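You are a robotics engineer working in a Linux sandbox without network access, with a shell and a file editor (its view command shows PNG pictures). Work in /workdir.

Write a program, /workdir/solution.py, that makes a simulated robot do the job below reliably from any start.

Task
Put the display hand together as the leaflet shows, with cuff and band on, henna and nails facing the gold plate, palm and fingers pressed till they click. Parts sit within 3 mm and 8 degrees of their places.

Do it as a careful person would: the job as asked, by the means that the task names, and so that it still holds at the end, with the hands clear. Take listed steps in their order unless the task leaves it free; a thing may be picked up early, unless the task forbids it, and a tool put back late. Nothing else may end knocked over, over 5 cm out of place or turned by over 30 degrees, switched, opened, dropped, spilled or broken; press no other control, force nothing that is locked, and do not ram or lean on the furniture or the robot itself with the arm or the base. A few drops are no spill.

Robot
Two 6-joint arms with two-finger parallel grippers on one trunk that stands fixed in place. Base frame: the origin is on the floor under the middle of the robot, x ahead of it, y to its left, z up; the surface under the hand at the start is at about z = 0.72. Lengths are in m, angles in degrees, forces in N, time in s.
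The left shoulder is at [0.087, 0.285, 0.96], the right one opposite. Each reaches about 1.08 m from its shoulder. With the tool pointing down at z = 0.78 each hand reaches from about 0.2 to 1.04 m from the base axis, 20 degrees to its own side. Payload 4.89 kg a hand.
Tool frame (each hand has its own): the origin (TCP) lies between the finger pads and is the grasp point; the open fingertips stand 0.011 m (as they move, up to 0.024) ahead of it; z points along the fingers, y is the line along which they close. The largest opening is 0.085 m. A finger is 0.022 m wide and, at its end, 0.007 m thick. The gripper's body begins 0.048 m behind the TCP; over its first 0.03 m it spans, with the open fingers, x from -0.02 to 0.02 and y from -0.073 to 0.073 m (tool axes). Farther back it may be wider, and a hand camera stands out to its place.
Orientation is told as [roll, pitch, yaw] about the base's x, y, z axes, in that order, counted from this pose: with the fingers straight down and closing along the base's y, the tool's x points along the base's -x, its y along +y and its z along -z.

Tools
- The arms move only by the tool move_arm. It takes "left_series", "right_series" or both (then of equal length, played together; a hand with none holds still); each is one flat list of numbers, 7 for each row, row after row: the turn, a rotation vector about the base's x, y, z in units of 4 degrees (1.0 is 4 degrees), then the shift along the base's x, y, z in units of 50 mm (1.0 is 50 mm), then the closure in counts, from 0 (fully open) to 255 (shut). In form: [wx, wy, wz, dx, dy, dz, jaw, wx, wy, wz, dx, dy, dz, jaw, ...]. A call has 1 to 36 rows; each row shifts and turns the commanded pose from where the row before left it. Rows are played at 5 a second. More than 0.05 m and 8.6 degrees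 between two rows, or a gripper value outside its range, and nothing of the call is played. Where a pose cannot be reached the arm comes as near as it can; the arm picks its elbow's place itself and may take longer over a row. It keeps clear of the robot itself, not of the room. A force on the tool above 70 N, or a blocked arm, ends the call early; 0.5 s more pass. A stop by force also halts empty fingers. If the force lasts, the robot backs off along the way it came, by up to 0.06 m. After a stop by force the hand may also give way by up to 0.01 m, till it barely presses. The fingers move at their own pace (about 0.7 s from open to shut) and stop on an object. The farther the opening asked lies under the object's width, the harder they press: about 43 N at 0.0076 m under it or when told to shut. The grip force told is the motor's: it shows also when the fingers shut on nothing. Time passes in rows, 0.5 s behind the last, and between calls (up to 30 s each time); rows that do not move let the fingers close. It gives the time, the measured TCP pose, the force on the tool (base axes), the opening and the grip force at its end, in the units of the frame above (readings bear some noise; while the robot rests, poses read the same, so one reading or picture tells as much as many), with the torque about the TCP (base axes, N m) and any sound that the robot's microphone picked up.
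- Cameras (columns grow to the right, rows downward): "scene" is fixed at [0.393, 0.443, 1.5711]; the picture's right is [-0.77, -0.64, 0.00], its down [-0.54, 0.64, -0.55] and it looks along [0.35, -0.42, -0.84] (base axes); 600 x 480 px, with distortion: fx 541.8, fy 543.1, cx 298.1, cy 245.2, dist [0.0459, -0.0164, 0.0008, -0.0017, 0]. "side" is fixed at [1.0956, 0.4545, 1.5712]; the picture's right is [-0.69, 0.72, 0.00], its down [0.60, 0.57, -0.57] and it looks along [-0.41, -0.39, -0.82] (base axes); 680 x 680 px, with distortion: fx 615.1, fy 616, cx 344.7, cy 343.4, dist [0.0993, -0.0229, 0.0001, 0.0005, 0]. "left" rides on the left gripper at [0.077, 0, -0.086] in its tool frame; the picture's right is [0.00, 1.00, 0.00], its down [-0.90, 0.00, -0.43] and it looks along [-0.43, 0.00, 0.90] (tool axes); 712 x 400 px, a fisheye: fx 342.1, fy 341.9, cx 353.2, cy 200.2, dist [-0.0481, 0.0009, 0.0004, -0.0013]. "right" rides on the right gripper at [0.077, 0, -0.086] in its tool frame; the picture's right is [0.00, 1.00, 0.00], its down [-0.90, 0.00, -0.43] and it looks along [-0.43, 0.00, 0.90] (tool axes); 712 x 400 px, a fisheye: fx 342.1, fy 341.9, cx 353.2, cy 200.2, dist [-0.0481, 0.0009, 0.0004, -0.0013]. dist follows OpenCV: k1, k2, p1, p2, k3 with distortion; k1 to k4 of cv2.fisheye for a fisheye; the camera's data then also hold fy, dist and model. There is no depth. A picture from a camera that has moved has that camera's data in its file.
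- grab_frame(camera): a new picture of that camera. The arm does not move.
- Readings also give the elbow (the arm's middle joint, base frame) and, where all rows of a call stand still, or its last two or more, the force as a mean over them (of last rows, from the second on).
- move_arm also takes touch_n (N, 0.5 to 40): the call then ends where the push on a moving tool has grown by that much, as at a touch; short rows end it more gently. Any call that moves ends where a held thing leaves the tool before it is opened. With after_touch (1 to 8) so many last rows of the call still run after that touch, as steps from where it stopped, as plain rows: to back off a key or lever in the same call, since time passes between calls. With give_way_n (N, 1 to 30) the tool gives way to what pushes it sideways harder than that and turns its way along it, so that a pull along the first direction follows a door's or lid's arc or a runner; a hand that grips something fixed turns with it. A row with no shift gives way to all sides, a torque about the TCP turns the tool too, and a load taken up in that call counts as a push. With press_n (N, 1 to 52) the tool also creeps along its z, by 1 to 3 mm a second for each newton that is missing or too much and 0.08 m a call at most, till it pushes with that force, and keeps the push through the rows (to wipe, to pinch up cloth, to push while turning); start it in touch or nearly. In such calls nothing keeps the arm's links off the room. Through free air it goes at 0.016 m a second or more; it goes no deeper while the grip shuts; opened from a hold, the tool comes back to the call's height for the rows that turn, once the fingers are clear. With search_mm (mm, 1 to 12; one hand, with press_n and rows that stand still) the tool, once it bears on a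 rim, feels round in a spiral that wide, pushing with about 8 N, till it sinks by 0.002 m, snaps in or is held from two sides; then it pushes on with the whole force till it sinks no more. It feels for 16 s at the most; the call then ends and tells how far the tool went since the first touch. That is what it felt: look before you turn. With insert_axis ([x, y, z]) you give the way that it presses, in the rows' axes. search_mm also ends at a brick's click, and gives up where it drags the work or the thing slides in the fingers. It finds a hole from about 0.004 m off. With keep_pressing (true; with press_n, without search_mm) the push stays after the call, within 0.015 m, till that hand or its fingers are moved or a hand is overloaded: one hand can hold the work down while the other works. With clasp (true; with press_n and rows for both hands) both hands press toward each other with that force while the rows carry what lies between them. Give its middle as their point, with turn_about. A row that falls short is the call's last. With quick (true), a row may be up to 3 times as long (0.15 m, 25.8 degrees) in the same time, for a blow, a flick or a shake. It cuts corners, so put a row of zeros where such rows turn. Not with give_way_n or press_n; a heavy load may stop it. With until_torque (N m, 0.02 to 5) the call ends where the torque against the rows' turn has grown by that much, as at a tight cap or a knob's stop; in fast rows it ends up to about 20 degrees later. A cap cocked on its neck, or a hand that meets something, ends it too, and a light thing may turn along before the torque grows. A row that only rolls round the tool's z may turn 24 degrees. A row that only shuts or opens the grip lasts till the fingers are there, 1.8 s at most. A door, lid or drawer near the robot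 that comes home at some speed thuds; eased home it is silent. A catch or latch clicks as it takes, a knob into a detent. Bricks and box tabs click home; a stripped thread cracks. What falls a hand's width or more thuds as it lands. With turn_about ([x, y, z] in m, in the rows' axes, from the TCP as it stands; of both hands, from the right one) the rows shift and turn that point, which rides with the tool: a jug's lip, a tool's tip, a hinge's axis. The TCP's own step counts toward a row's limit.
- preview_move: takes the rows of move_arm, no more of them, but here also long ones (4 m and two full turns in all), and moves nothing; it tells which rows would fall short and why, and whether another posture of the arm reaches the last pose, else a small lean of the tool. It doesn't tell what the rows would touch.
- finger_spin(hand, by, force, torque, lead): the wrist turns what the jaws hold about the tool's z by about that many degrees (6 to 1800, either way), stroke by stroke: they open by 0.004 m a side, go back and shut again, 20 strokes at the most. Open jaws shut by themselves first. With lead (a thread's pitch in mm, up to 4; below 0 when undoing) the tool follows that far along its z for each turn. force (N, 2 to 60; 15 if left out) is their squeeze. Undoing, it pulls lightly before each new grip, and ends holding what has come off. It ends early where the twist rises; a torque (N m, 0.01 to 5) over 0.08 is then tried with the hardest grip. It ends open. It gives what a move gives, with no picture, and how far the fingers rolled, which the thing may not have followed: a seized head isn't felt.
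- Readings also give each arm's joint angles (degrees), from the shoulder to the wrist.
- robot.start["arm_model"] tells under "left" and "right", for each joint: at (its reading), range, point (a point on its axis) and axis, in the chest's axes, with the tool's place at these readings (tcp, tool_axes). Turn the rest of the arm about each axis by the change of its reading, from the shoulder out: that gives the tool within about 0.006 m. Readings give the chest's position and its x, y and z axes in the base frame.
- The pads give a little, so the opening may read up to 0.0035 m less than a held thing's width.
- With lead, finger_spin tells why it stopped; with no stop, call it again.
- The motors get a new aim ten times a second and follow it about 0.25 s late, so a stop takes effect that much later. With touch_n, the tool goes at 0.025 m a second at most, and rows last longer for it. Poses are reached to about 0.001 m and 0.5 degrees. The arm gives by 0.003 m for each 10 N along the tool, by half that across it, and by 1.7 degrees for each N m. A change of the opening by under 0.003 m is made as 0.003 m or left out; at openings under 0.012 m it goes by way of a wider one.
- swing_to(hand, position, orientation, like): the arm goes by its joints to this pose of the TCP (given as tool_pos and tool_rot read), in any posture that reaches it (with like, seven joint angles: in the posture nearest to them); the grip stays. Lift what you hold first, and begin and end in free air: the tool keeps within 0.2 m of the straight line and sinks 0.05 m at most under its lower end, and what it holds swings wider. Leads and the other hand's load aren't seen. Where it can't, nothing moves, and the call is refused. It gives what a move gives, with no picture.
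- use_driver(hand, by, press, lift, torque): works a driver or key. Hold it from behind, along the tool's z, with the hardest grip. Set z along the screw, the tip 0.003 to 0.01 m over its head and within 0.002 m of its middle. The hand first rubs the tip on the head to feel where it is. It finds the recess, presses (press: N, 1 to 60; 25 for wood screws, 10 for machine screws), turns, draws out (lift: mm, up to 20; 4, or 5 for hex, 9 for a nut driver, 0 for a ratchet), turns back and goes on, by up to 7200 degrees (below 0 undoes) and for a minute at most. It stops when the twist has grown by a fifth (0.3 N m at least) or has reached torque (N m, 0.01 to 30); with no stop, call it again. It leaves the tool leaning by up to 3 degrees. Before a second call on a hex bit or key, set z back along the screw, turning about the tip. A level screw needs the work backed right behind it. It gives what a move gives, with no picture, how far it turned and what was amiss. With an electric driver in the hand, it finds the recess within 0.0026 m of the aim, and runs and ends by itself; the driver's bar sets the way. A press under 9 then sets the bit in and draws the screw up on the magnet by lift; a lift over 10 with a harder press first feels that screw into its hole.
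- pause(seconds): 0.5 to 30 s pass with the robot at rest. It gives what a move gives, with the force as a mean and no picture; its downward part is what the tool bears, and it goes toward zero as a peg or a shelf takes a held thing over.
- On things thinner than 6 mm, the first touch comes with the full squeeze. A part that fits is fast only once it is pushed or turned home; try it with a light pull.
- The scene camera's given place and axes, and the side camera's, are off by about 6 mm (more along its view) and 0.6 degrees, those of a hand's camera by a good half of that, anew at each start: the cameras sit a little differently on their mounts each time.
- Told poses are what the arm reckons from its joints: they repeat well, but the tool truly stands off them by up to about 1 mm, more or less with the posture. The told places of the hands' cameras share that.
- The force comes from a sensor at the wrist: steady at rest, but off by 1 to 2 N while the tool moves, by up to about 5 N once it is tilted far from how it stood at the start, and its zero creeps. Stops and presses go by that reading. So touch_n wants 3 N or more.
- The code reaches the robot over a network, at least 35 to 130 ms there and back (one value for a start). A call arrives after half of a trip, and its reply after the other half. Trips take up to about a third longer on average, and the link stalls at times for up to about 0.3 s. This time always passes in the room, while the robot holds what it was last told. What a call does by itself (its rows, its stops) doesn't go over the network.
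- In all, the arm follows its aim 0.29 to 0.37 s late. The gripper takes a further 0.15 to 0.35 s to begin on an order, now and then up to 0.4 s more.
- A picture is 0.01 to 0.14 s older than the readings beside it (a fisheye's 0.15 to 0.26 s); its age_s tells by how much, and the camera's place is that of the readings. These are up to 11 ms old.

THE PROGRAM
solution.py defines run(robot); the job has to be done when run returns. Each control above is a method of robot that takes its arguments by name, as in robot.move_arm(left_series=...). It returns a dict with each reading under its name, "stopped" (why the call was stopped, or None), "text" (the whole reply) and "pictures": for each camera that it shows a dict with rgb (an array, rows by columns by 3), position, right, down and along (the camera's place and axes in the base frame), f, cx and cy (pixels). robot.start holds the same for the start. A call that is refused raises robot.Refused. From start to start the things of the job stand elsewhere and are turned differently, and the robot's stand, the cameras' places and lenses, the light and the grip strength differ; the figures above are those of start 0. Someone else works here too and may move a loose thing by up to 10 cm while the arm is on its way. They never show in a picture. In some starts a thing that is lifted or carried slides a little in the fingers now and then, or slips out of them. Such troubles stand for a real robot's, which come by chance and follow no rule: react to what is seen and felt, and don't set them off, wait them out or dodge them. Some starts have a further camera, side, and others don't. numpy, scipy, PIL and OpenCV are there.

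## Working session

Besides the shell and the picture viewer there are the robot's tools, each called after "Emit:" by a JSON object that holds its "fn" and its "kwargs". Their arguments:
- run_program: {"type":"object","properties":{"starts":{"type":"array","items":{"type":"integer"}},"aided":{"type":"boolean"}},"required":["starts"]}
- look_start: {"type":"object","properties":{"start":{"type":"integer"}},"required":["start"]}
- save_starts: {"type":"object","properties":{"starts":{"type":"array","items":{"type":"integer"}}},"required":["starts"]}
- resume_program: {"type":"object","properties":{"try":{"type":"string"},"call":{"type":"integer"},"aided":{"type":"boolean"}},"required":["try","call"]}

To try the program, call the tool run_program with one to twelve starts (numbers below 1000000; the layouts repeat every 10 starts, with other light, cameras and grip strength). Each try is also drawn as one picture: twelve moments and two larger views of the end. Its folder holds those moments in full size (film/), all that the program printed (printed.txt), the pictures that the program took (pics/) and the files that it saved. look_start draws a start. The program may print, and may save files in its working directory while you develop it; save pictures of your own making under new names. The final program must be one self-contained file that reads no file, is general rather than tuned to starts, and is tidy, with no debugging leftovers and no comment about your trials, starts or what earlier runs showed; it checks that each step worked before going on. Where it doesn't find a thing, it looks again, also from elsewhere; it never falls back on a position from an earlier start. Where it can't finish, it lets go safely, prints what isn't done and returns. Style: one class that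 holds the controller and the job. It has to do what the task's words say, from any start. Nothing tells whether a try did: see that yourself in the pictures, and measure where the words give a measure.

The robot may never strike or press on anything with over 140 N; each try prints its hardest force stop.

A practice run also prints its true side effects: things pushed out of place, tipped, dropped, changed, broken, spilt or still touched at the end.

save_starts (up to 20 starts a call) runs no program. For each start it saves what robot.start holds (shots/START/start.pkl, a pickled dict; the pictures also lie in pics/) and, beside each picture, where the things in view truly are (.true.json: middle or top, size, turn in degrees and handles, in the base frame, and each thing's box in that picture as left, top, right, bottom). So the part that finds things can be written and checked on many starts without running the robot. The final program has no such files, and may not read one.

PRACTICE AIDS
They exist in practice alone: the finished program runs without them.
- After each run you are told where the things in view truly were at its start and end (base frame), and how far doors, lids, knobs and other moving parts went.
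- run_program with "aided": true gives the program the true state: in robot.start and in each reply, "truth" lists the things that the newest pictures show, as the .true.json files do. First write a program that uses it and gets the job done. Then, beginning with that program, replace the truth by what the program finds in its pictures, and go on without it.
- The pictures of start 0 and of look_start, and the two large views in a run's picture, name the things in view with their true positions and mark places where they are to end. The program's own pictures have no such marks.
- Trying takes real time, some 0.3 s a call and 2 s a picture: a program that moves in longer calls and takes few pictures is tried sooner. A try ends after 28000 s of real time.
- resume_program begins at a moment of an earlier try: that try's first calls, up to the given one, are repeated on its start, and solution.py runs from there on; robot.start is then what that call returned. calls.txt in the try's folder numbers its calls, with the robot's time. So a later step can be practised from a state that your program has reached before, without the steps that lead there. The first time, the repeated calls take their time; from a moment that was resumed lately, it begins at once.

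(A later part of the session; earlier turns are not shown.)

```bash
cd /workdir; cat src/e_motion.py src/f_move.py; sed -n 1,130p runs/033_start77/log.txt | cut -c1-260; ls runs/033_start77 | head -20; cat dev/gutter.py
```

```text
    # ---- The arms: kinematics, room to move, paths ----

    def tool(self, hand):
        pose, angles = shift(self.reading[hand + "_tool_pos"]), self.reading[hand + "_tool_rot"]
        pose[:3, :3] = Rotation.from_euler("xyz", angles, degrees=True).as_matrix() * [-1, 1, -1]
        return pose

    def width(self, hand):
        return float(np.clip(self.reading[hand + "_gripper_width"], 0, WIDE))

    def force(self, hand):
        return np.array(self.reading[hand + "_ft_force"], float)

    @staticmethod
    def other(hand):
        return HANDS[hand == "left"]

    @staticmethod
    def posture(hand, pose):
        """The wrist's three angles and the links (start, end, radius) with the elbow up; None where out of reach."""
        pose = MIRROR[hand] @ pose @ MIRROR[hand]
        across, _, ahead, place = pose[:3].T
        flange = place - 0.242 * ahead - ARM_FOOT
        if norm(flange[:2]) < 0.2:
            return None
        swing = np.degrees(np.arctan2(flange[1], flange[0]) + np.arcsin(0.134 / norm(flange[:2])))
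        out, side = heading(swing), heading(swing + 90)
        dip = np.degrees(np.arctan2(-ahead @ out, -ahead[2]))
        axis = heading(swing, dip)
        wrist = flange - 0.1 * axis + 0.134 * side
        fold = (wrist @ wrist - 0.425 ** 2 - 0.392 ** 2) / (2 * 0.425 * 0.392)
        if not -0.9 < fold < 0.99:
            return None
        elbow = np.arccos(fold)
        lift = np.degrees(np.arctan2(wrist @ out, wrist[2]) - np.arctan2(0.392 * np.sin(elbow), 0.425 + 0.392 * fold))
        yaw = np.degrees(np.arccos(np.clip(-ahead @ side, -1, 1)))
        roll = np.degrees(np.arctan2(across @ np.cross(ahead, axis), -across @ axis))
        if abs(roll) > 168 or not 15 < yaw < 165 or not -60 < lift + np.degrees(elbow) - dip < 265:
            return None
        bend = 0.425 * heading(swing, lift - 90)
        links = [(-0.138 * side, bend - 0.138 * side, 0.065), (bend - 0.15 * side, bend, 0.065),
                 (bend - 0.007 * side, wrist + 0.02 * unit(wrist - bend) - 0.007 * side, 0.055),
                 (wrist + 0.015 * side, wrist - 0.134 * side, 0.048),
                 (flange - 0.125 * axis, flange, 0.048), (flange - 0.025 * ahead, flange + 0.05 * ahead, 0.045)]
        ends = apply(MIRROR[hand], np.array([link[:2] for link in links]) + ARM_FOOT)
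        return Record(wrist=np.array([dip, yaw, roll]), ends=ends, radii=np.array([link[2] for link in links]))

    @staticmethod
    def pose_from_wrist(hand, place, wrist):
        """The tool's pose at a place with the wrist at these angles."""
        place = apply(MIRROR[hand], place)
        dip, (yaw, roll) = wrist[0], np.radians(wrist[1:])
        x, y, _ = place - ARM_FOOT
        swing = np.degrees(np.arctan2(y, x) + np.arcsin(np.clip((0.134 + 0.242 * np.cos(yaw)) / np.hypot(x, y), -1, 1)))
        axis = heading(swing, dip)
        ahead = heading(swing, dip + 90) * np.sin(yaw) - heading(swing + 90) * np.cos(yaw)
        across = np.cross(ahead, axis) * np.sin(roll) - axis * np.cos(roll)
        return MIRROR[hand] @ frame(place, ahead, across) @ MIRROR[hand]

    @staticmethod
    def balls(points, radius=0.0):
        points = np.reshape(points, (-1, 3))
        return np.column_stack([points, np.broadcast_to(radius, len(points))])

    def link_balls(self, posture, count=6):
        ends = posture.ends[:count]
        return self.balls(np.linspace(ends[:, 0], ends[:, 1], 12, axis=1), np.repeat(posture.radii[:count], 12))

    def arm_balls(self, hand, pose, width):
        """An arm and its gripper as balls (x, y, z, radius)."""
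        boxes = self.gripper_boxes(width)
        grid = np.array(list(product((0, 0.5, 1), (0, 0.5, 1), (0, 0.33, 0.67, 1))))
        gripper = self.balls(apply(pose, boxes[:, :1] + grid * np.diff(boxes, axis=1)))
        posture = self.posture(hand, pose)
        return np.vstack([gripper, self.link_balls(posture)]) if posture else gripper

    def placed(self, but=()):
        """The poses of the parts on the table and on the stand, by name."""
        riders = {name: self.poses["stand"] @ pose for name, pose in self.fitted.items() if "stand" in self.poses}
        return {name: pose for name, pose in {**self.poses, **riders}.items() if name not in but}

    def things(self, but=()):
        """All that stands on the table, as balls."""
        placed = [*self.placed([*but, *self.fitted] if "stand" in but else but).items()]
        placed += [("peg", pose) for pose in self.pegs]
        return np.vstack([self.clutter] + [self.balls(apply(pose, self.shapes[name].skin)) for name, pose in placed])

    def obstacles(self, hand, but=()):
        other = self.other(hand)
        balls = [self.things(but), self.arm_balls(other, self.tool(other), self.width(other))]
        load = self.held[other]
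        if load and load.name not in but:
            balls.append(self.balls(apply(self.tool(other) @ load.pose, self.shapes[load.name].skin)))
        return np.vstack(balls)

    @staticmethod
    def box_gap(pose, boxes, balls, limit=0.05):
        """The least gap between boxes, given in a frame at pose, and balls; no more than limit."""
        points = apply(inv(pose), balls[:, :3])
        reach = limit + balls[:, 3:]
        near = ((points > boxes[:, 0].min(0) - reach) & (points < boxes[:, 1].max(0) + reach)).all(1)
        outside = np.maximum(boxes[:, :1] - points[near], points[near] - boxes[:, 1:])
        gaps = norm(np.maximum(outside, 0), axis=2) + np.minimum(outside.max(2), 0) - balls[near, 3]
        return gaps.min(initial=limit)

    def bodies(self, pose, width, load):
        """The gripper and its load, each as a frame and boxes in it."""
        bodies = [(pose, self.gripper_boxes(width))]
        if load:
            bodies.append((pose @ load.pose, np.array([[self.shapes[load.name].low, self.shapes[load.name].high]])))
        return bodies

    def headroom(self, pose, width, load=None):
        """How high over the table the lowest point of the gripper and its load is."""
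        bodies = self.bodies(pose, width, load)
        return min(at[2, 3] + (boxes * at[2, :3]).min(1).sum(1).min() for at, boxes in bodies) - self.table

    def room(self, hand, pose, width, balls, load=None, height=-0.002):
        """The least gap that the arm, its gripper and its load leave at a pose; the links count as 15 mm thicker."""
        posture = self.posture(hand, pose)
        if not posture or self.headroom(pose, width, load) < height:
            return -1.0
        around = np.vstack([balls, self.link_balls(posture, 3)])
        gaps = [self.box_gap(*body, around) for body in self.bodies(pose, width, load)]
        for (start, end), radius in zip(posture.ends, posture.radii + 0.015):
            bottom = min(start[2], end[2]) - radius
            high = balls[balls[:, 2] + balls[:, 3] > bottom - 0.05]
            share = np.clip((high[:, :3] - start) @ (end - start) / np.sum((end - start) ** 2), 0, 1)
            gap = norm(high[:, :3] - start - share[:, None] * (end - start), axis=1) - high[:, 3] - radius
            gaps.append(gap.min(initial=bottom - self.table))
        return min(gaps)

    def sweep(self, hand, stations):
        """Poses, a row apart, through stations (place and wrist angles)."""
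        poses = []
        for start, end in zip(stations, stations[1:]):
            count = int(norm(end[:3] - start[:3]) / 0.03 + norm(end[3:] - start[3:]) / 8) + 1
            between = np.linspace(start, end, count + 1)[1:]
            poses += [self.pose_from_wrist(hand, *np.split(station, 2)) for station in between]
        return poses

    def routes(self, hand, goal, height):
        """Paths to the goal that touch nothing: straight, over the top, then by random detours."""
        here, width, load, balls = self.tool(hand), self.width(hand), self.held[hand], self.obstacles(hand)
        _, lift, _, elbow, bow, yaw, roll = self.reading[hand + "_joint angles"]
        start = np.array([*here[:3, 3], lift + elbow - bow, yaw, roll])
        end = np.array([*goal[:3, 3], *self.posture(hand, goal).wrist])
        places = np.array([start[:3], end[:3]])
        gaps = np.array([self.room(hand, pose, width, balls, load, -1) for pose in (here, goal)]).clip(-0.005)
        heights = np.array([self.headroom(pose, width, load) for pose in (here, goal)])

        def free(pose):
            away = norm(places - pose[:3, 3], axis=1)
            if gaps[0] <= -0.005 and not self.posture(hand, pose):
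                return away[0] < 0.12
            floor = min(height, *(heights - 0.002 + 0.4 * away))
            return self.room(hand, pose, width, balls, load, floor) > min(0.018, *(gaps - 0.002 + 0.15 * away))

        rises = [np.array([0, 0, rise, 0, 0, 0]) for rise in (0.04, 0.1, 0.18)]
        detours = [[]] + [[start + a * rise, end + b * rise] for rise in rises for a, b in ((1, 1), (1, 0), (0, 1))]
        scatter = np.random.default_rng(0).normal(size=(150, 2, 6)) * [0.1, 0.1, 0.06, 25, 20, 25] + rises[1]
        detours += list(np.linspace(start, end, 4)[1:3] + scatter * np.linspace(0.4, 1.4, 150)[:, None, None])
        for detour in detours:
            poses = self.sweep(hand, [start, *detour, end])
            if all(free(pose) for first in (2, 0, 1, 3) for pose in poses[first::4]):
                yield poses

    # ---- Moving ----

    def call(self, control, **arguments):
        self.reading = getattr(self.robot, control)(**arguments)
        self.clicked |= any(sound in str(self.reading.get("heard")) for sound in ("snap", "click"))
        for hand, load in self.held.items():
            if load and self.width(hand) < load.width - 0.006:
                self.held[hand] = None
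                raise RuntimeError(f"the {load.name} slipped out of the {hand} hand")

    def rows(self, hand, poses, step, spin_step=8.4):
        rows, last = [], self.tool(hand)
        for pose in poses:
            spin, way = turn_between(last, pose), pose[:3, 3] - last[:3, 3]
            count = int(max(norm(spin) / spin_step, norm(way) / step)) + 1
            rows += [[*spin / count / 4, *way / count / 0.05, self.closure[hand]]] * count
            last = pose
        return rows

    def play(self, hand, rows, **guard):
        """Plays rows to their end, or to a touch where the guard asks for that."""
        for first in range(0, len(rows), 36):
            self.call("move_arm", **{hand + "_series": np.ravel(rows[first:first + 36]).tolist()}, **guard)
            if self.reading["stopped"] and not guard:
                raise RuntimeError(self.reading["stopped"])
            if self.reading["stopped"]:
                return False
        return True

    def allowed(self, hand, poses):
        """Whether the robot itself expects to get through these poses."""
        rows = self.rows(hand, poses[::-(len(poses) // 36 + 1)][::-1], step=4, spin_step=360)
        return "fall short" not in self.robot.preview_move(**{hand + "_series": np.ravel(rows).tolist()})["text"]

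    def glide(self, hand, goal, step=0.015, **guard):
        return self.play(hand, self.rows(hand, [goal], step), **guard)

    def nudge(self, hand, way, step=0.015, **guard):
        return self.glide(hand, shift(way) @ self.tool(hand), step, **guard)

    def miss(self, hand, goal):
        return norm(self.tool(hand)[:3, 3] - goal[:3, 3])

    def settle(self, hand, goal):
        for _ in range(4):
            if self.miss(hand, goal) < 0.15 * MM and norm(turn_between(self.tool(hand), goal)) < 0.2:
                break
            self.play(hand, self.rows(hand, [goal] * 3, 0.01, 5))

    def reach(self, hand, goal, height=0.09):
        """Goes to the goal, at least height over the table and slowly with a load. False where there is no way."""
        if not self.posture(hand, goal):
            return False
        for poses in islice(self.routes(hand, goal, height), 4):
            if self.allowed(hand, poses):
                self.play(hand, self.rows(hand, poses + [goal] * 2, 0.016 if self.held[hand] else 0.045))
                if self.miss(hand, goal) > 0.01:
                    raise RuntimeError(f"the {hand} arm fell short")
                return True
        return False

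    def travel(self, hand, goal, height=0.09):
        if not self.reach(hand, goal, height):
            raise RuntimeError(f"no clear way for the {hand} arm")

    def park(self, hand):
        goal = MIRROR[hand] @ frame((0.42, 0.5, self.table + 0.33), -Z, -X) @ MIRROR[hand]
        if self.miss(hand, goal) > 0.02:
            self.travel(hand, goal)

    def grip(self, hand, opening):
        closure = float(np.interp(opening, OPENINGS, CLOSURES).round())
        if closure != self.closure[hand]:
            self.closure[hand] = closure
            self.play(hand, [[0] * 6 + [closure]] * 4)

709 f68 stand stand err[-1.1  1.4 -0.3] yaw 175.9/176 tilt 0.0/0 0.611
709 f68 found ring err[0.2 0.8 1.6] yaw 2.9/3 tilt 92.1/92 0.9897 1.42
709 f68 found little err[0.9 0.4 1.1] yaw 22.7/23 tilt 92.6/93 0.9403 1.368
709 f68 found index err[0.4 0.6 2.4] yaw -65.4/61 tilt 91.0/92 0.9293 1.336
709 f68 found thumb err[ 1.4 -0.2 -0. ] yaw 66.9/40 tilt 87.1/110 0.5686 0.9373
709 f68 found middle err[-0.4  0.5  0.2] yaw 108.5/100 tilt 2.0/0 0.5653 0.9158
709 f68 found band err[1.1 0.9 1.6] yaw 87.1/-95 tilt 88.8/90 0.6161 0.7445
710 f68 STATE
710 f68 STEP ('thumb',) 1344 118
717 f68 drag [-0.33 -0.63  3.51] [-85.   0.   0.] [ 0.  -1.3  1.6]
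719 f68 dragged [-85.83  -0.83  -0.19] [-0.3 -1.1  0.7]
765 f69 stand stand err[-0.9  1.1 -0.3] yaw 175.8/176 tilt 0.0/0 0.6245
765 f69 found ring err[0.2 0.8 1.9] yaw 1.6/3 tilt 91.4/92 0.9954 1.424
765 f69 found little err[0.7 0.6 1.5] yaw 22.1/23 tilt 92.4/93 0.9316 1.352
765 f69 found index err[0.3 0.6 1.9] yaw -18.7/61 tilt 91.1/92 0.9149 1.325
765 f69 found middle err[-0.2  0.6 -0.2] yaw 105.5/100 tilt 1.7/0 0.5933 0.939
765 f69 found thumb err[ 1.2 -0.2  0.8] yaw 42.2/40 tilt 108.8/110 0.5887 0.9329
765 f69 found band err[1.1 0.7 1.6] yaw 86.3/-95 tilt 88.7/90 0.613 0.741
772 f69 drag [-0.26 -0.28 -0.85] [-100.    0.    0.] [-0.6 -0.6  1. ]
774 f69 dragged [-100.56    0.02   -5.05] [-0.3 -0.6  0. ]
820 f70 stand stand err[-0.8  1.3 -0.3] yaw 175.8/176 tilt 0.0/0 0.6189
820 f70 found ring err[0.2 1.  2.4] yaw 2.0/3 tilt 91.6/92 0.9818 1.408
820 f70 found little err[0.8 0.7 1.8] yaw 21.6/23 tilt 92.3/93 0.9158 1.333
820 f70 found index err[0.5 0.8 1.6] yaw -44.6/61 tilt 91.1/92 0.9145 1.325
820 f70 found thumb err[ 1.2 -0.1  0.7] yaw 42.8/40 tilt 108.1/110 0.5666 0.9116
820 f70 found middle err[-0.2  0.6  0.4] yaw 109.5/100 tilt 1.9/0 0.568 0.9099
820 f70 found band err[1.  1.  2.3] yaw 87.5/-95 tilt 89.0/90 0.5959 0.7359
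827 f70 drag [ 0.98 -0.88 -0.61] [-100.    0.    0.] [-0.5 -1.1  0.6]
829 f70 dragged [-99.22  -0.88  -4.01] [ 0.  -1.4  0.7]
875 f71 stand stand err[-0.7  1.3 -0.3] yaw 175.8/176 tilt 0.0/0 0.59
875 f71 found ring err[0.2 0.9 2. ] yaw 2.0/3 tilt 91.6/92 1.009 1.435
875 f71 found little err[0.7 0.7 1.7] yaw 22.3/23 tilt 92.6/93 0.9383 1.359
875 f71 found index err[0.2 0.8 1.9] yaw -95.4/61 tilt 91.1/92 0.929 1.341
875 f71 found middle err[-0.1  0.8 -0.7] yaw 105.5/100 tilt 1.6/0 0.5866 0.9347
875 f71 found thumb err[ 1.9 -0.2  0.9] yaw 42.0/40 tilt 108.2/110 0.5689 0.9141
875 f71 found band err[1.  0.7 1.4] yaw 86.7/-95 tilt 88.9/90 0.6255 0.7514
882 f71 drag [0.58 0.47 0.59] [-113.25  -19.97    0.  ] [ 0.7 -0.5  2.3]
884 f71 dragged [-112.52  -18.93   -3.71] [ 0.2 -0.6  0.5]
931 f72 stand stand err[-0.8  1.2 -0.3] yaw 175.8/176 tilt 0.0/0 0.62
931 f72 found ring err[0.1 0.6 1.5] yaw 2.4/3 tilt 92.0/92 0.9955 1.423
931 f72 found little err[0.5 0.5 1.4] yaw 21.8/23 tilt 92.3/93 0.9246 1.345
931 f72 found index err[0.2 0.7 1.5] yaw -90.1/61 tilt 91.5/92 0.927 1.338
931 f72 found middle err[-0.   0.7 -0.9] yaw 106.0/100 tilt 1.5/0 0.5963 0.9425
931 f72 found thumb err[1.5 0.7 0.9] yaw 45.1/40 tilt 108.1/110 0.5725 0.9218
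931 f72 found band err[1.  0.7 1.3] yaw 86.7/-95 tilt 88.6/90 0.6239 0.7495
938 f72 drag [ 0.72 -0.02 -2.22] [-113.25  -19.97    0.  ] [-0.1 -1.3  1. ]
940 f72 dragged [-111.78  -19.72   -5.32] [-0.1 -0.8 -0.2]
986 f73 stand stand err[-0.7  1.1 -0.3] yaw 175.7/176 tilt 0.0/0 0.6022
986 f73 found ring err[0.2 0.8 2. ] yaw 2.5/3 tilt 91.8/92 0.9771 1.403
986 f73 found little err[0.8 0.3 1. ] yaw 22.2/23 tilt 92.5/93 0.9292 1.35
986 f73 found index err[0.1 0.7 1.1] yaw -19.0/61 tilt 91.3/92 0.9193 1.331
986 f73 found thumb err[ 1.  -0.5  0.2] yaw -1.0/44 tilt 109.8/110 0.5781 0.957
986 f73 found middle err[-0.1  0.7 -1. ] yaw 105.0/100 tilt 1.5/0 0.5909 0.931
986 f73 found band err[1.  0.7 1.7] yaw 86.9/-95 tilt 88.5/90 0.6109 0.7422
993 f73 drag [ 1.43 -0.43  0.12] [-108.33  -19.1     0.  ] [-0.3 -0.8  0. ]
995 f73 dragged [-106.87  -19.73   -3.18] [-1.1 -0.5 -0.2]
1042 f74 stand stand err[-0.6  1.2 -0.3] yaw 175.7/176 tilt 0.0/0 0.612
1042 f74 found ring err[0.3 0.9 2. ] yaw 2.0/3 tilt 91.8/92 0.9913 1.419
1042 f74 found little err[0.7 0.6 1.4] yaw 21.3/23 tilt 92.1/93 0.9161 1.335
1042 f74 found index err[0.2 0.7 1.3] yaw -18.7/61 tilt 91.1/92 0.9136 1.326
1042 f74 found thumb err[ 2.1 -0.8  0.8] yaw -15.5/46 tilt 108.7/110 0.5801 0.9688
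1042 f74 found middle err[-0.2  0.7 -0.6] yaw 106.0/100 tilt 1.5/0 0.5791 0.918
1042 f74 found band err[1.  0.6 2. ] yaw 86.7/-95 tilt 89.0/90 0.6077 0.739
1049 f74 drag [-0.63 -0.32  0.96] [-108.33  -19.1     0.  ] [ 0.4 -0.7  1.6]
1051 f74 dragged [-108.53  -20.22   -2.94] [-0.7 -0.6  0. ]
1098 f75 stand stand err[-0.6  1.3 -0.3] yaw 175.8/176 tilt 0.0/0 0.6158
1098 f75 found ring err[0.3 0.8 1.6] yaw 1.6/3 tilt 91.4/92 1.004 1.431
1098 f75 found little err[0.7 0.4 1.1] yaw 22.6/23 tilt 92.8/93 0.9395 1.36
1098 f75 found index err[0.1 0.8 1.1] yaw -38.7/61 tilt 91.4/92 0.9196 1.331
1098 f75 found thumb err[ 1.2 -0.4  0.1] yaw 1.3/47 tilt 109.3/110 0.6281 1.018
1098 f75 found middle err[-0.2  0.8 -0.8] yaw 105.5/100 tilt 1.5/0 0.5869 0.9327
1098 f75 found band err[1.1 0.5 1.4] yaw 86.5/-95 tilt 89.0/90 0.6344 0.7606
1105 f75 drag [ 0.34  0.47 -3.2 ] [-113.25  -19.97    0.  ] [-0.8 -0.7  0.9]
1107 f75 dragged [-112.56  -19.33   -7.1 ] [-0.6 -1.  -0.2]
1153 f76 stand stand err[-0.8  1.2 -0.3] yaw 175.8/176 tilt 0.0/0 0.6062
1153 f76 found ring err[0.2 0.6 1.7] yaw 2.5/3 tilt 91.9/92 0.9876 1.415
1153 f76 found little err[0.7 0.4 1.2] yaw 22.6/23 tilt 92.5/93 0.9277 1.349
1153 f76 found index err[0.3 0.6 1.9] yaw -94.7/61 tilt 91.1/92 0.9193 1.33
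1153 f76 found thumb err[ 1.3 -0.9  0.9] yaw 48.0/47 tilt 108.3/110 0.6667 1.078
1153 f76 found middle err[-0.1  0.5 -0. ] yaw 105.5/100 tilt 1.7/0 0.5928 0.9357
1153 f76 found band err[1.1 0.3 1.1] yaw 86.3/-95 tilt 88.5/90 0.6258 0.7486
1153 f76 TROUBLE the thumb stays out of reach
1154 f76 STATE
1154 f76 STEP ('little', (0.7, -0.132), 0) 2337 1122
1162 f77 confirm little err[-0.1 -0.4  0.7] yaw 22.5/23 tilt 92.5/93 0.8622
1166 f79 confirm little err[-0.  -0.4  1.3] yaw 21.6/23 tilt 92.2/93 0.8489
1172 f79 hold little 0.0175 [-1.2 -1.4  0.9]
1224 f80 stand stand err[-0.6  1.2 -0.3] yaw 175.8/176 tilt 0.0/0 0.6413
1224 f80 found ring err[0.2 0.7 1.7] yaw 2.0/3 tilt 91.8/92 0.9866 1.413
1224 f80 found index err[0.2 0.6 1.6] yaw -88.7/61 tilt 91.8/92 0.9168 1.328
1224 f80 found thumb err[ 1.4 -0.7  0.7] yaw 1.7/47 tilt 109.9/110 0.6702 1.082
1224 f80 found little err[ 0.1 -0.3  1.3] yaw 79.6/78 tilt 93.1/93 0.6469 1.018
1224 f80 found middle err[-0.1  0.6 -0.5] yaw 106.0/100 tilt 1.7/0 0.5865 0.9285
1224 f80 found band err[1.  0.6 1.5] yaw 86.1/-95 tilt 88.8/90 0.6316 0.7551
1225 f80 STATE
1225 f80 STEP ('little',) 2483 1268
1232 f80 drag [ 0.74 -0.09 -1.7 ] [-60.   0.   0.] [-0.3 -1.3  0.7]
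1234 f80 dragged [-59.36   0.31  -5.7 ] [-0.7 -1.4  0.1]
1281 f81 stand stand err[-0.7  1.1 -0.3] yaw 175.9/176 tilt 0.0/0 0.6095
1281 f81 found ring err[0.3 0.9 1.7] yaw 2.3/3 tilt 91.8/92 0.9777 1.406
1281 f81 found index err[0.3 0.7 1.5] yaw -19.1/61 tilt 91.4/92 0.9092 1.321
1281 f81 found thumb err[ 1.6 -0.3  1.3] yaw 41.9/47 tilt 108.9/110 0.6777 1.087
1281 f81 found little err[-0.2 -0.9  0.9] yaw 84.2/83 tilt 91.5/93 0.6138 0.9754
1281 f81 found middle err[-0.   0.7 -0.7] yaw 106.5/100 tilt 1.6/0 0.5847 0.9257
1281 f81 found band err[1.  0.8 1.6] yaw 86.9/-95 tilt 88.8/90 0.6149 0.7478
1288 f81 drag [ 0.5  -0.37 -0.6 ] [-60.   0.   0.] [-1.  -0.7  0.6]
1290 f81 dragged [-59.5   -0.77  -4.6 ] [-1.2 -0.7  0.4]
1337 f82 stand stand err[-0.6  1.2 -0.3] yaw 175.8/176 tilt 0.0/0 0.6101
1337 f82 found ring err[0.2 0.8 1.7] yaw 2.6/3 tilt 91.8/92 0.9892 1.419
1337 f82 found index err[0.2 0.7 1.3] yaw -91.6/61 tilt 91.4/92 0.931 1.342
1337 f82 found thumb err[ 1.5 -0.6  1. ] yaw 41.9/47 tilt 108.9/110 0.6854 1.098
1337 f82 found little err[-0.1 -0.4  1.2] yaw 88.3/88 tilt 92.4/93 0.7059 1.086
1337 f82 found middle err[ 0.1  0.7 -0.9] yaw 106.0/100 tilt 1.3/0 0.6028 0.9444
1337 f82 found band err[1.1 0.7 1.3] yaw 85.9/-95 tilt 88.7/90 0.6338 0.7587
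1344 f82 drag [ 0.58 -0.67  0.86] [-60.   0.   0.] [-1.4 -1.3  1.2]
1346 f82 TROUBLE stopped in row 5 (left hand): the force on the tool passed its limit at 70 N (the readings
1347 f82 STATE
1347 f82 STEP ('ring', (0.8, -0.132), 180) 2763 1542
1352 f83 confirm ring err[0.1 0.6 0.6] yaw 2.2/3 tilt 91.7/92 0.7953
1356 f85 confirm ring err[0.2 0.3 0.9] yaw 2.1/3 tilt 91.8/92 0.7869
1362 f85 hold ring 0.0175 [-1.1 -1.1  0.1]
1415 f86 stand stand err[-0.8  1.1 -0.3] yaw 175.8/176 tilt 0.0/0 0.6001
1415 f86 found index err[0.2 0.8 1.1] yaw -19.0/61 tilt 91.2/92 0.9246 1.336
1415 f86 found little err[0.2 0.7 0.5] yaw 82.2/81 tilt 91.3/93 0.7551 1.147
1415 f86 found ring err[0.8 0.3 1.1] yaw 92.3/96 tilt 90.6/92 0.736 1.103
1415 f86 found thumb err[ 1.3 -0.5  0.8] yaw 17.6/47 tilt 109.8/110 0.6606 1.072
1415 f86 found middle err[-0.1  0.8 -0.6] yaw 103.0/100 tilt 1.7/0 0.5791 0.9213
1415 f86 found band err[1.1 0.6 1.3] yaw 86.9/-95 tilt 89.0/90 0.5991 0.7351
1416 f86 STATE
1416 f86 STEP ('ring',) 2905 1695
calls.txt
film
film.png
fit100.pkl
fit101.pkl
fit102.pkl
fit68.pkl
fit69.pkl
fit70.pkl
fit71.pkl
fit72.pkl
fit73.pkl
fit74.pkl
fit75.pkl
fit76.pkl
fit77.pkl
fit78.pkl
fit79.pkl
fit80.pkl
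fit81.pkl
class Gutter(Dbg):
    def dump(s, name, spot, yaw):
        """Practice only: lets a part fall from a little over a spot."""
        pose = s.poses[name]; balls = s.things([name]); L = s.levelled(name, pose)
        L = turn((yaw - np.degrees(np.arctan2(L[1, 2], L[0, 2]))) * Z) @ L
        for up in (.01, .016, .024, .032):
            for g in islice(s.free_grasps('left', name, pose), 40):
                P = shift((*spot, s.table + up)) @ L; goal = P @ inv(pose) @ g.pose
                for roll in (0, 15, 30):
                    G = turn(-roll * X * (spot[1] < 0), apply(P, s.shapes[name].middle)) @ goal
                    if s.room_above('left', G, Record(width=g.width, opening=g.width + .006), balls) > MM:
                        s.pick(name, g); s.travel('left', shift(.05 * Z) @ G, .04); s.glide('left', G, .003, touch_n=5)
                        s.let_go('left', .006); s.nudge('left', .08 * Z); return True
        s.log('NOPLACE', name, spot)
    def report(s, name):
        t = s.robot.truth[name]; print(s.robot.n, name, 'true', t['centre'], t['tilt'], 'found', (s.middle(name).round(3).tolist(), round(np.degrees(np.arccos(min(1, s.poses[name][2, 2]))))) if name in s.poses else None)
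    def strokes(s, hand, name): s.report(name); return super().strokes(hand, name)
def run(robot):
    d = Gutter(Spy(robot)); d.load('/workdir/w/state647.pkl'); d.robot.n = 660; rec = (d.free_hands, d.withdraw, d.survey)
    d.free_hands(); d.withdraw(); d.survey(); print(d.attempt(partial(d.carry_near, 'thumb'), *rec))
    for name, spot, yaw in (('little', (.7, -.132), 0), ('ring', (.8, -.132), 180), ('index', (.7, .177), 0), ('thumb', (.72, -.132), 0)):
        d.attempt(partial(d.dump, name, spot, yaw), *rec); d.survey(); d.report(name); print(d.attempt(partial(d.carry_near, name), *rec))
TRIES = 1
```

View /workdir/runs/033_start77/film.png

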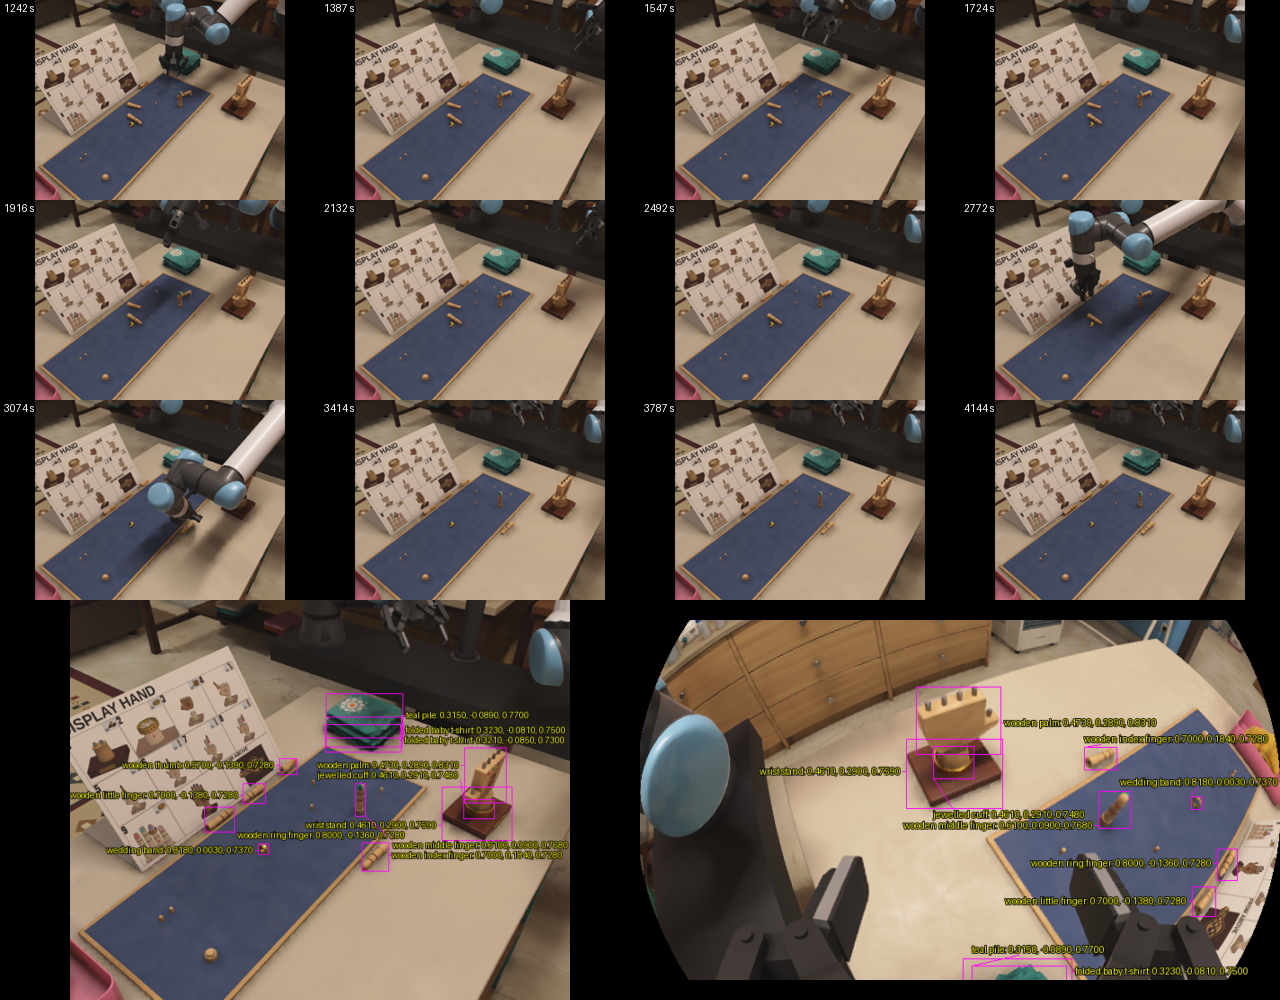

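```bash
cd /workdir; sed -n '716,721p;1230,1236p;1342,1348p' runs/033_start77/calls.txt | cut -c1-600; cat runs/033_start77/printed.txt | head -60; ls runs/033_start77/film runs/033_start77/pics | head -40; cat dev/dbg.py; cat dev/dv.py
```

```text
716 1356.4 s move_arm
717 1358.9 s move_arm
718 1359.0 s preview_move
719 1366.7 s move_arm
720 1370.6 s move_arm
721 1371.5 s move_arm
1230 2492.5 s move_arm
1231 2495.4 s move_arm
1232 2498.1 s move_arm
1233 2498.2 s preview_move
1234 2505.2 s move_arm
1235 2509.5 s move_arm
1236 2510.3 s move_arm
1342 2742.9 s move_arm
1343 2745.7 s move_arm
1344 2748.2 s move_arm
1345 2748.3 s preview_move
1346 2755.4 s move_arm
1347 2759.5 s move_arm
1348 2760.4 s move_arm
710 thumb true [0.581, -0.133, 0.728] 110 found ([0.582, -0.133, 0.73], 87)
765 thumb true [0.577, -0.133, 0.728] 110 found ([0.578, -0.133, 0.729], 109)
820 thumb true [0.576, -0.133, 0.728] 110 found ([0.577, -0.133, 0.729], 108)
875 thumb true [0.573, -0.133, 0.728] 110 found ([0.575, -0.133, 0.729], 108)
931 thumb true [0.572, -0.134, 0.728] 110 found ([0.573, -0.133, 0.729], 108)
986 thumb true [0.572, -0.135, 0.728] 110 found ([0.573, -0.135, 0.729], 110)
1042 thumb true [0.572, -0.135, 0.728] 110 found ([0.574, -0.136, 0.729], 109)
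1098 thumb true [0.573, -0.136, 0.728] 110 found ([0.574, -0.136, 0.729], 109)
Trouble: the thumb stays out of reach.
False
1224 little true [0.699, -0.135, 0.728] 93 found ([0.699, -0.135, 0.729], 93)
1225 little true [0.699, -0.135, 0.728] 93 found ([0.699, -0.135, 0.729], 93)
1281 little true [0.699, -0.134, 0.728] 93 found ([0.699, -0.135, 0.729], 92)
1337 little true [0.699, -0.136, 0.728] 93 found ([0.699, -0.136, 0.729], 92)
Trouble: stopped in row 5 (left hand): the force on the tool passed its limit at 70 N (the readings are from after the stop); the commanded pose is now the measured one.
False
1415 ring true [0.8, -0.136, 0.728] 92 found ([0.801, -0.136, 0.729], 91)
1416 ring true [0.8, -0.136, 0.728] 92 found ([0.801, -0.136, 0.729], 91)
1416 ring true [0.8, -0.136, 0.728] 92 found ([0.801, -0.136, 0.729], 91)
Trouble: the ring stays out of reach.
False
1486 index true [0.7, 0.184, 0.728] 92 found ([0.699, 0.185, 0.728], 93)
Trouble: something is in the way over the index.
False
1550 thumb true [0.572, -0.137, 0.728] 110 found ([0.573, -0.137, 0.729], 109)
1551 thumb true [0.572, -0.137, 0.728] 110 found ([0.573, -0.137, 0.729], 109)
1606 thumb true [0.568, -0.137, 0.728] 110 found ([0.569, -0.138, 0.729], 109)
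1606 thumb true [0.568, -0.137, 0.728] 110 found ([0.569, -0.138, 0.729], 109)
1660 thumb true [0.568, -0.137, 0.728] 110 found ([0.569, -0.137, 0.729], 108)
1716 thumb true [0.569, -0.138, 0.728] 110 found ([0.57, -0.138, 0.729], 108)
1772 thumb true [0.57, -0.138, 0.728] 110 found ([0.571, -0.138, 0.729], 107)
1828 thumb true [0.57, -0.138, 0.728] 110 found ([0.571, -0.138, 0.729], 108)
1884 thumb true [0.57, -0.138, 0.728] 110 found ([0.571, -0.138, 0.729], 110)
1940 thumb true [0.57, -0.139, 0.728] 110 found ([0.572, -0.139, 0.729], 107)
Trouble: the thumb stays out of reach.
False
runs/033_start77/film:
00_1242s.png
01_1387s.png
02_1547s.png
03_1724s.png
04_1916s.png
05_2132s.png
06_2492s.png
07_2772s.png
08_3074s.png
09_3414s.png
10_3787s.png
11_4144s.png

runs/033_start77/pics:
1013_left.json
1013_left.png
1017_left.json
1017_left.png
1021_left.json
1021_left.png
1025_left.json
1025_left.png
1029_left.json
1029_left.png
1033_left.json
1033_left.png
1039_left.json
1039_left.png
1043_left.json
1043_left.png
1050_right.json
1050_right.png
1054_right.json
1054_right.png
1070_left.json
1070_left.png
1074_left.json
1074_left.png
1079_left.json




import pickle, traceback, time as _t
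np.set_printoptions(precision=2, suppress=True, linewidth=200)
def _key(t): return t['name'].split()[1] if t['name'].startswith('wooden') else t['name'].split()[-1]
class Spy:
    def __init__(s, robot): s.r = robot; s.start = robot.start; s.Refused = robot.Refused; s.truth = {}; s.n = 0; s.add(robot.start); s.start = robot.start if len(robot.start.get('pictures') or ()) > 1 else {**robot.pause(seconds=0.5), 'pictures': {h: robot.grab_frame(camera=h)['pictures'][h] for h in HANDS}}
    def add(s, r): s.truth.update({_key(t): t for t in r.get('truth', [])}); return r
    def __getattr__(s, k):
        def f(**a): s.n += 1; return s.add(getattr(s.r, k)(**a))
        return f
class Dbg(DisplayHand):
    nfit = 0; last = None
    def log(s, *items):
        o = []
        for it in items:
            if isinstance(it, (ValueError, LookupError)): o.append('PYERR ' + ''.join(traceback.format_exception(it))[-900:].replace('\n', ' | '))
            elif isinstance(it, np.ndarray) and it.shape == (4, 4):
                t = s.robot.truth.get(items[1]); m = apply(it, s.shapes[items[1]].middle)
                o.append(f"err{((m - t['centre']) / MM).round(1)} yaw {np.degrees(np.arctan2(it[1, 0], it[0, 0])):.1f}/{t['yaw']:.0f} tilt {np.degrees(np.arccos(min(1,it[2, 2]))):.1f}/{t.get('tilt')}" if t else f"at{(m / MM).round(1)}")
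            else: o.append(f"{it:.4g}" if isinstance(it, (float, np.floating)) else str(it)[:90])
        with open('log.txt', 'a') as f: print(f"{s.robot.n} f{s.nfit}", *o, file=f)
    def fit(s, shape, guess, views, *a, **k):
        r = super().fit(shape, guess, views, *a, **k)
        if not any(f.name == 'candidates' for f in traceback.extract_stack(limit=3)):
            name = [n for n, v in s.shapes.items() if v is shape][0]; key = (name, [id(v) for v in views], s.robot.n)
            if key != Dbg.last:
                s.nfit += 1; Dbg.last = key
                for j, v in enumerate(views):
                    if getattr(v, 'file', None) is None or name == 'pads':
                        v.file = f'view{s.nfit}_{j}.png'; cv2.imwrite(v.file, v.image.clip(0, 255).round().astype(np.uint8))
                pickle.dump((name, guess, [Record(**{**vars(v), 'image': None}) for v in views], a[:2], {}, r, s.robot.truth, s.poses), open(f'fit{s.nfit}.pkl', 'wb'))
        return r
    def face_nail(s, name, pose, views):
        r = super().face_nail(name, pose, views)
        if traceback.extract_stack(limit=2)[0].name == 'hand_over': s.log('nail', name, r[1], turn_between(pose, r[0]) @ pose[:3, 2])
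        return r
    def call(s, control, **a):
        try: super().call(control, **a)
        finally:
            if 'blocked' in str(s.reading.get('stopped')): s.log('BLOCKED', s.reading['stopped'][17:])
    def save(s):
        pickle.dump({k: v for k, v in vars(s).items() if k not in ('robot', 'shapes', 'reading')}, open(f'state{s.robot.n}.pkl', 'wb')); s.log('STATE')
    def load(s, f): vars(s).update(pickle.load(open(f, 'rb'))); s.robot.n = int(f.split('state')[-1][:-4])
    def attempt(s, step, *rec):
        if rec: s.reading = s.robot.pause(seconds=0.5); s.save(); s.log('STEP', getattr(step, 'args', None) or step.__name__, s.reading['time'], round(_t.time() - T0))
        return super().attempt(step, *rec)
    def go(s, names):
        for n in names:
            if not s.attempt(partial(s.mount, n), s.free_hands, s.withdraw, s.survey): break
T0 = _t.time()
def run(robot): Dbg(Spy(robot)).run()
import sys,glob,pickle,json,time; sys.path.insert(0,'/workdir/dev')
from sol import *
from vis import grid
np.set_printoptions(precision=2,suppress=True,linewidth=200)
D=DisplayHand.__new__(DisplayHand); D.shapes=D.kit()
cal=pickle.load(open('/workdir/dev/cal.pkl','rb'))
def toolpose(r,h):
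    T=shift(r[h+'_tool_pos']); T[:3,:3]=Rotation.from_euler('xyz',r[h+'_tool_rot'],degrees=True).as_matrix()@np.diag([-1.,1,-1]); return T
CUBE=D.mesh([D.block((0,0,0),(1,1,1))]).triangles/MM
def boxtris(b,m=0): return ((b[:,0]-m)[:,None,None]+CUBE*(b[:,1]-b[:,0]+2*m)[:,None,None]).reshape(-1,3,3)
def key(t): return t['name'].split()[1] if t['name'].startswith('wooden') else t['name'].split()[-1]
def oldview(f,s=None):
    d=pickle.load(open(f,'rb')); h,c=list(d['rep']['pictures'].items())[0]
    T=shift(c['position']); T[:3,:3]=Rotation.from_matrix(np.stack([c['right'],c['down'],c['along']],1)).as_matrix(); told=T
    if s is not None: x=cal[s,h]; T=T@shift(x[:3]*MM)@turn(x[3:])
    scr=np.vstack([apply(toolpose(d['last'],g),boxtris(D.gripper_boxes(d['last'][g+'_gripper_width'])[:-1],MM)) for g in HANDS])
    return Record(hand=h,pose=T,told=told,tool=toolpose(d['last'],h),width=d['last'][h+'_gripper_width'],image=cv2.GaussianBlur(c['rgb'].astype(np.float32),(0,0),0.6),focal=np.array([c['f'],c['fy']]),centre=np.array([c['cx'],c['cy']]),dist=np.array(c['dist']),screens=scr,truth={key(t):t for t in d['rep'].get('truth',[])},last=d['last'])
def draw(view,items,size=350,screens=(),centre=None,half=None):
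    out=[D.outline(view,sh,T,screens) for sh,T in items]
    px=D.project(view,np.vstack([apply(T,sh.skin) for sh,T in items])); c=(px.min(0)+px.max(0))/2; hw=(px.max(0)-px.min(0)).max()/2+12
    if centre is not None: c=D.project(view,centre); hw=half
    k=size/(2*hw); M=np.array([[k,0,size/2-k*c[0]],[0,k,size/2-k*c[1]]])
    im=cv2.warpAffine(view.image[...,::-1].clip(0,255).astype(np.uint8),M,(size,size),flags=cv2.INTER_CUBIC)
    for o,col in zip(out,[(0,255,0),(255,255,0),(255,0,255)]*5):
        for p in o[1]@M[:,:2].T+M[:,2]: cv2.circle(im,tuple((p*16).round().astype(int).tolist()),10,col,-1,cv2.LINE_AA,4)
    return im
def truthpose(n,t,roll=0):
    sh=D.shapes[n]; R=turn(t['yaw']*Z)
    if n=='palm' and t['tilt']>45: R=R@turn(90*X)
    elif t['tilt']>45: R=turn(roll*Z)@turn(92*X)
    return shift(t['centre'])@R@shift(-sh.middle)
def getfit(run,i):
    n,g,V,a,k,r,T,P=pickle.load(open(glob.glob(f'/workdir/runs/{run}*/fit{i}.pkl')[0],'rb'))
    for v in V: v.image=(cv2.imread(glob.glob(f'/workdir/runs/{run}*/{v.file}')[0]) if v.image is None else v.image).astype(np.float32)
    return Record(name=n,guess=g,views=V,a=a,k=k,pose=r[0],share=r[1],truth=T,poses=P)
def show(ims,n=3,f='a'): cv2.imwrite(f'/workdir/w/{f}.png',grid(ims,n))
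```

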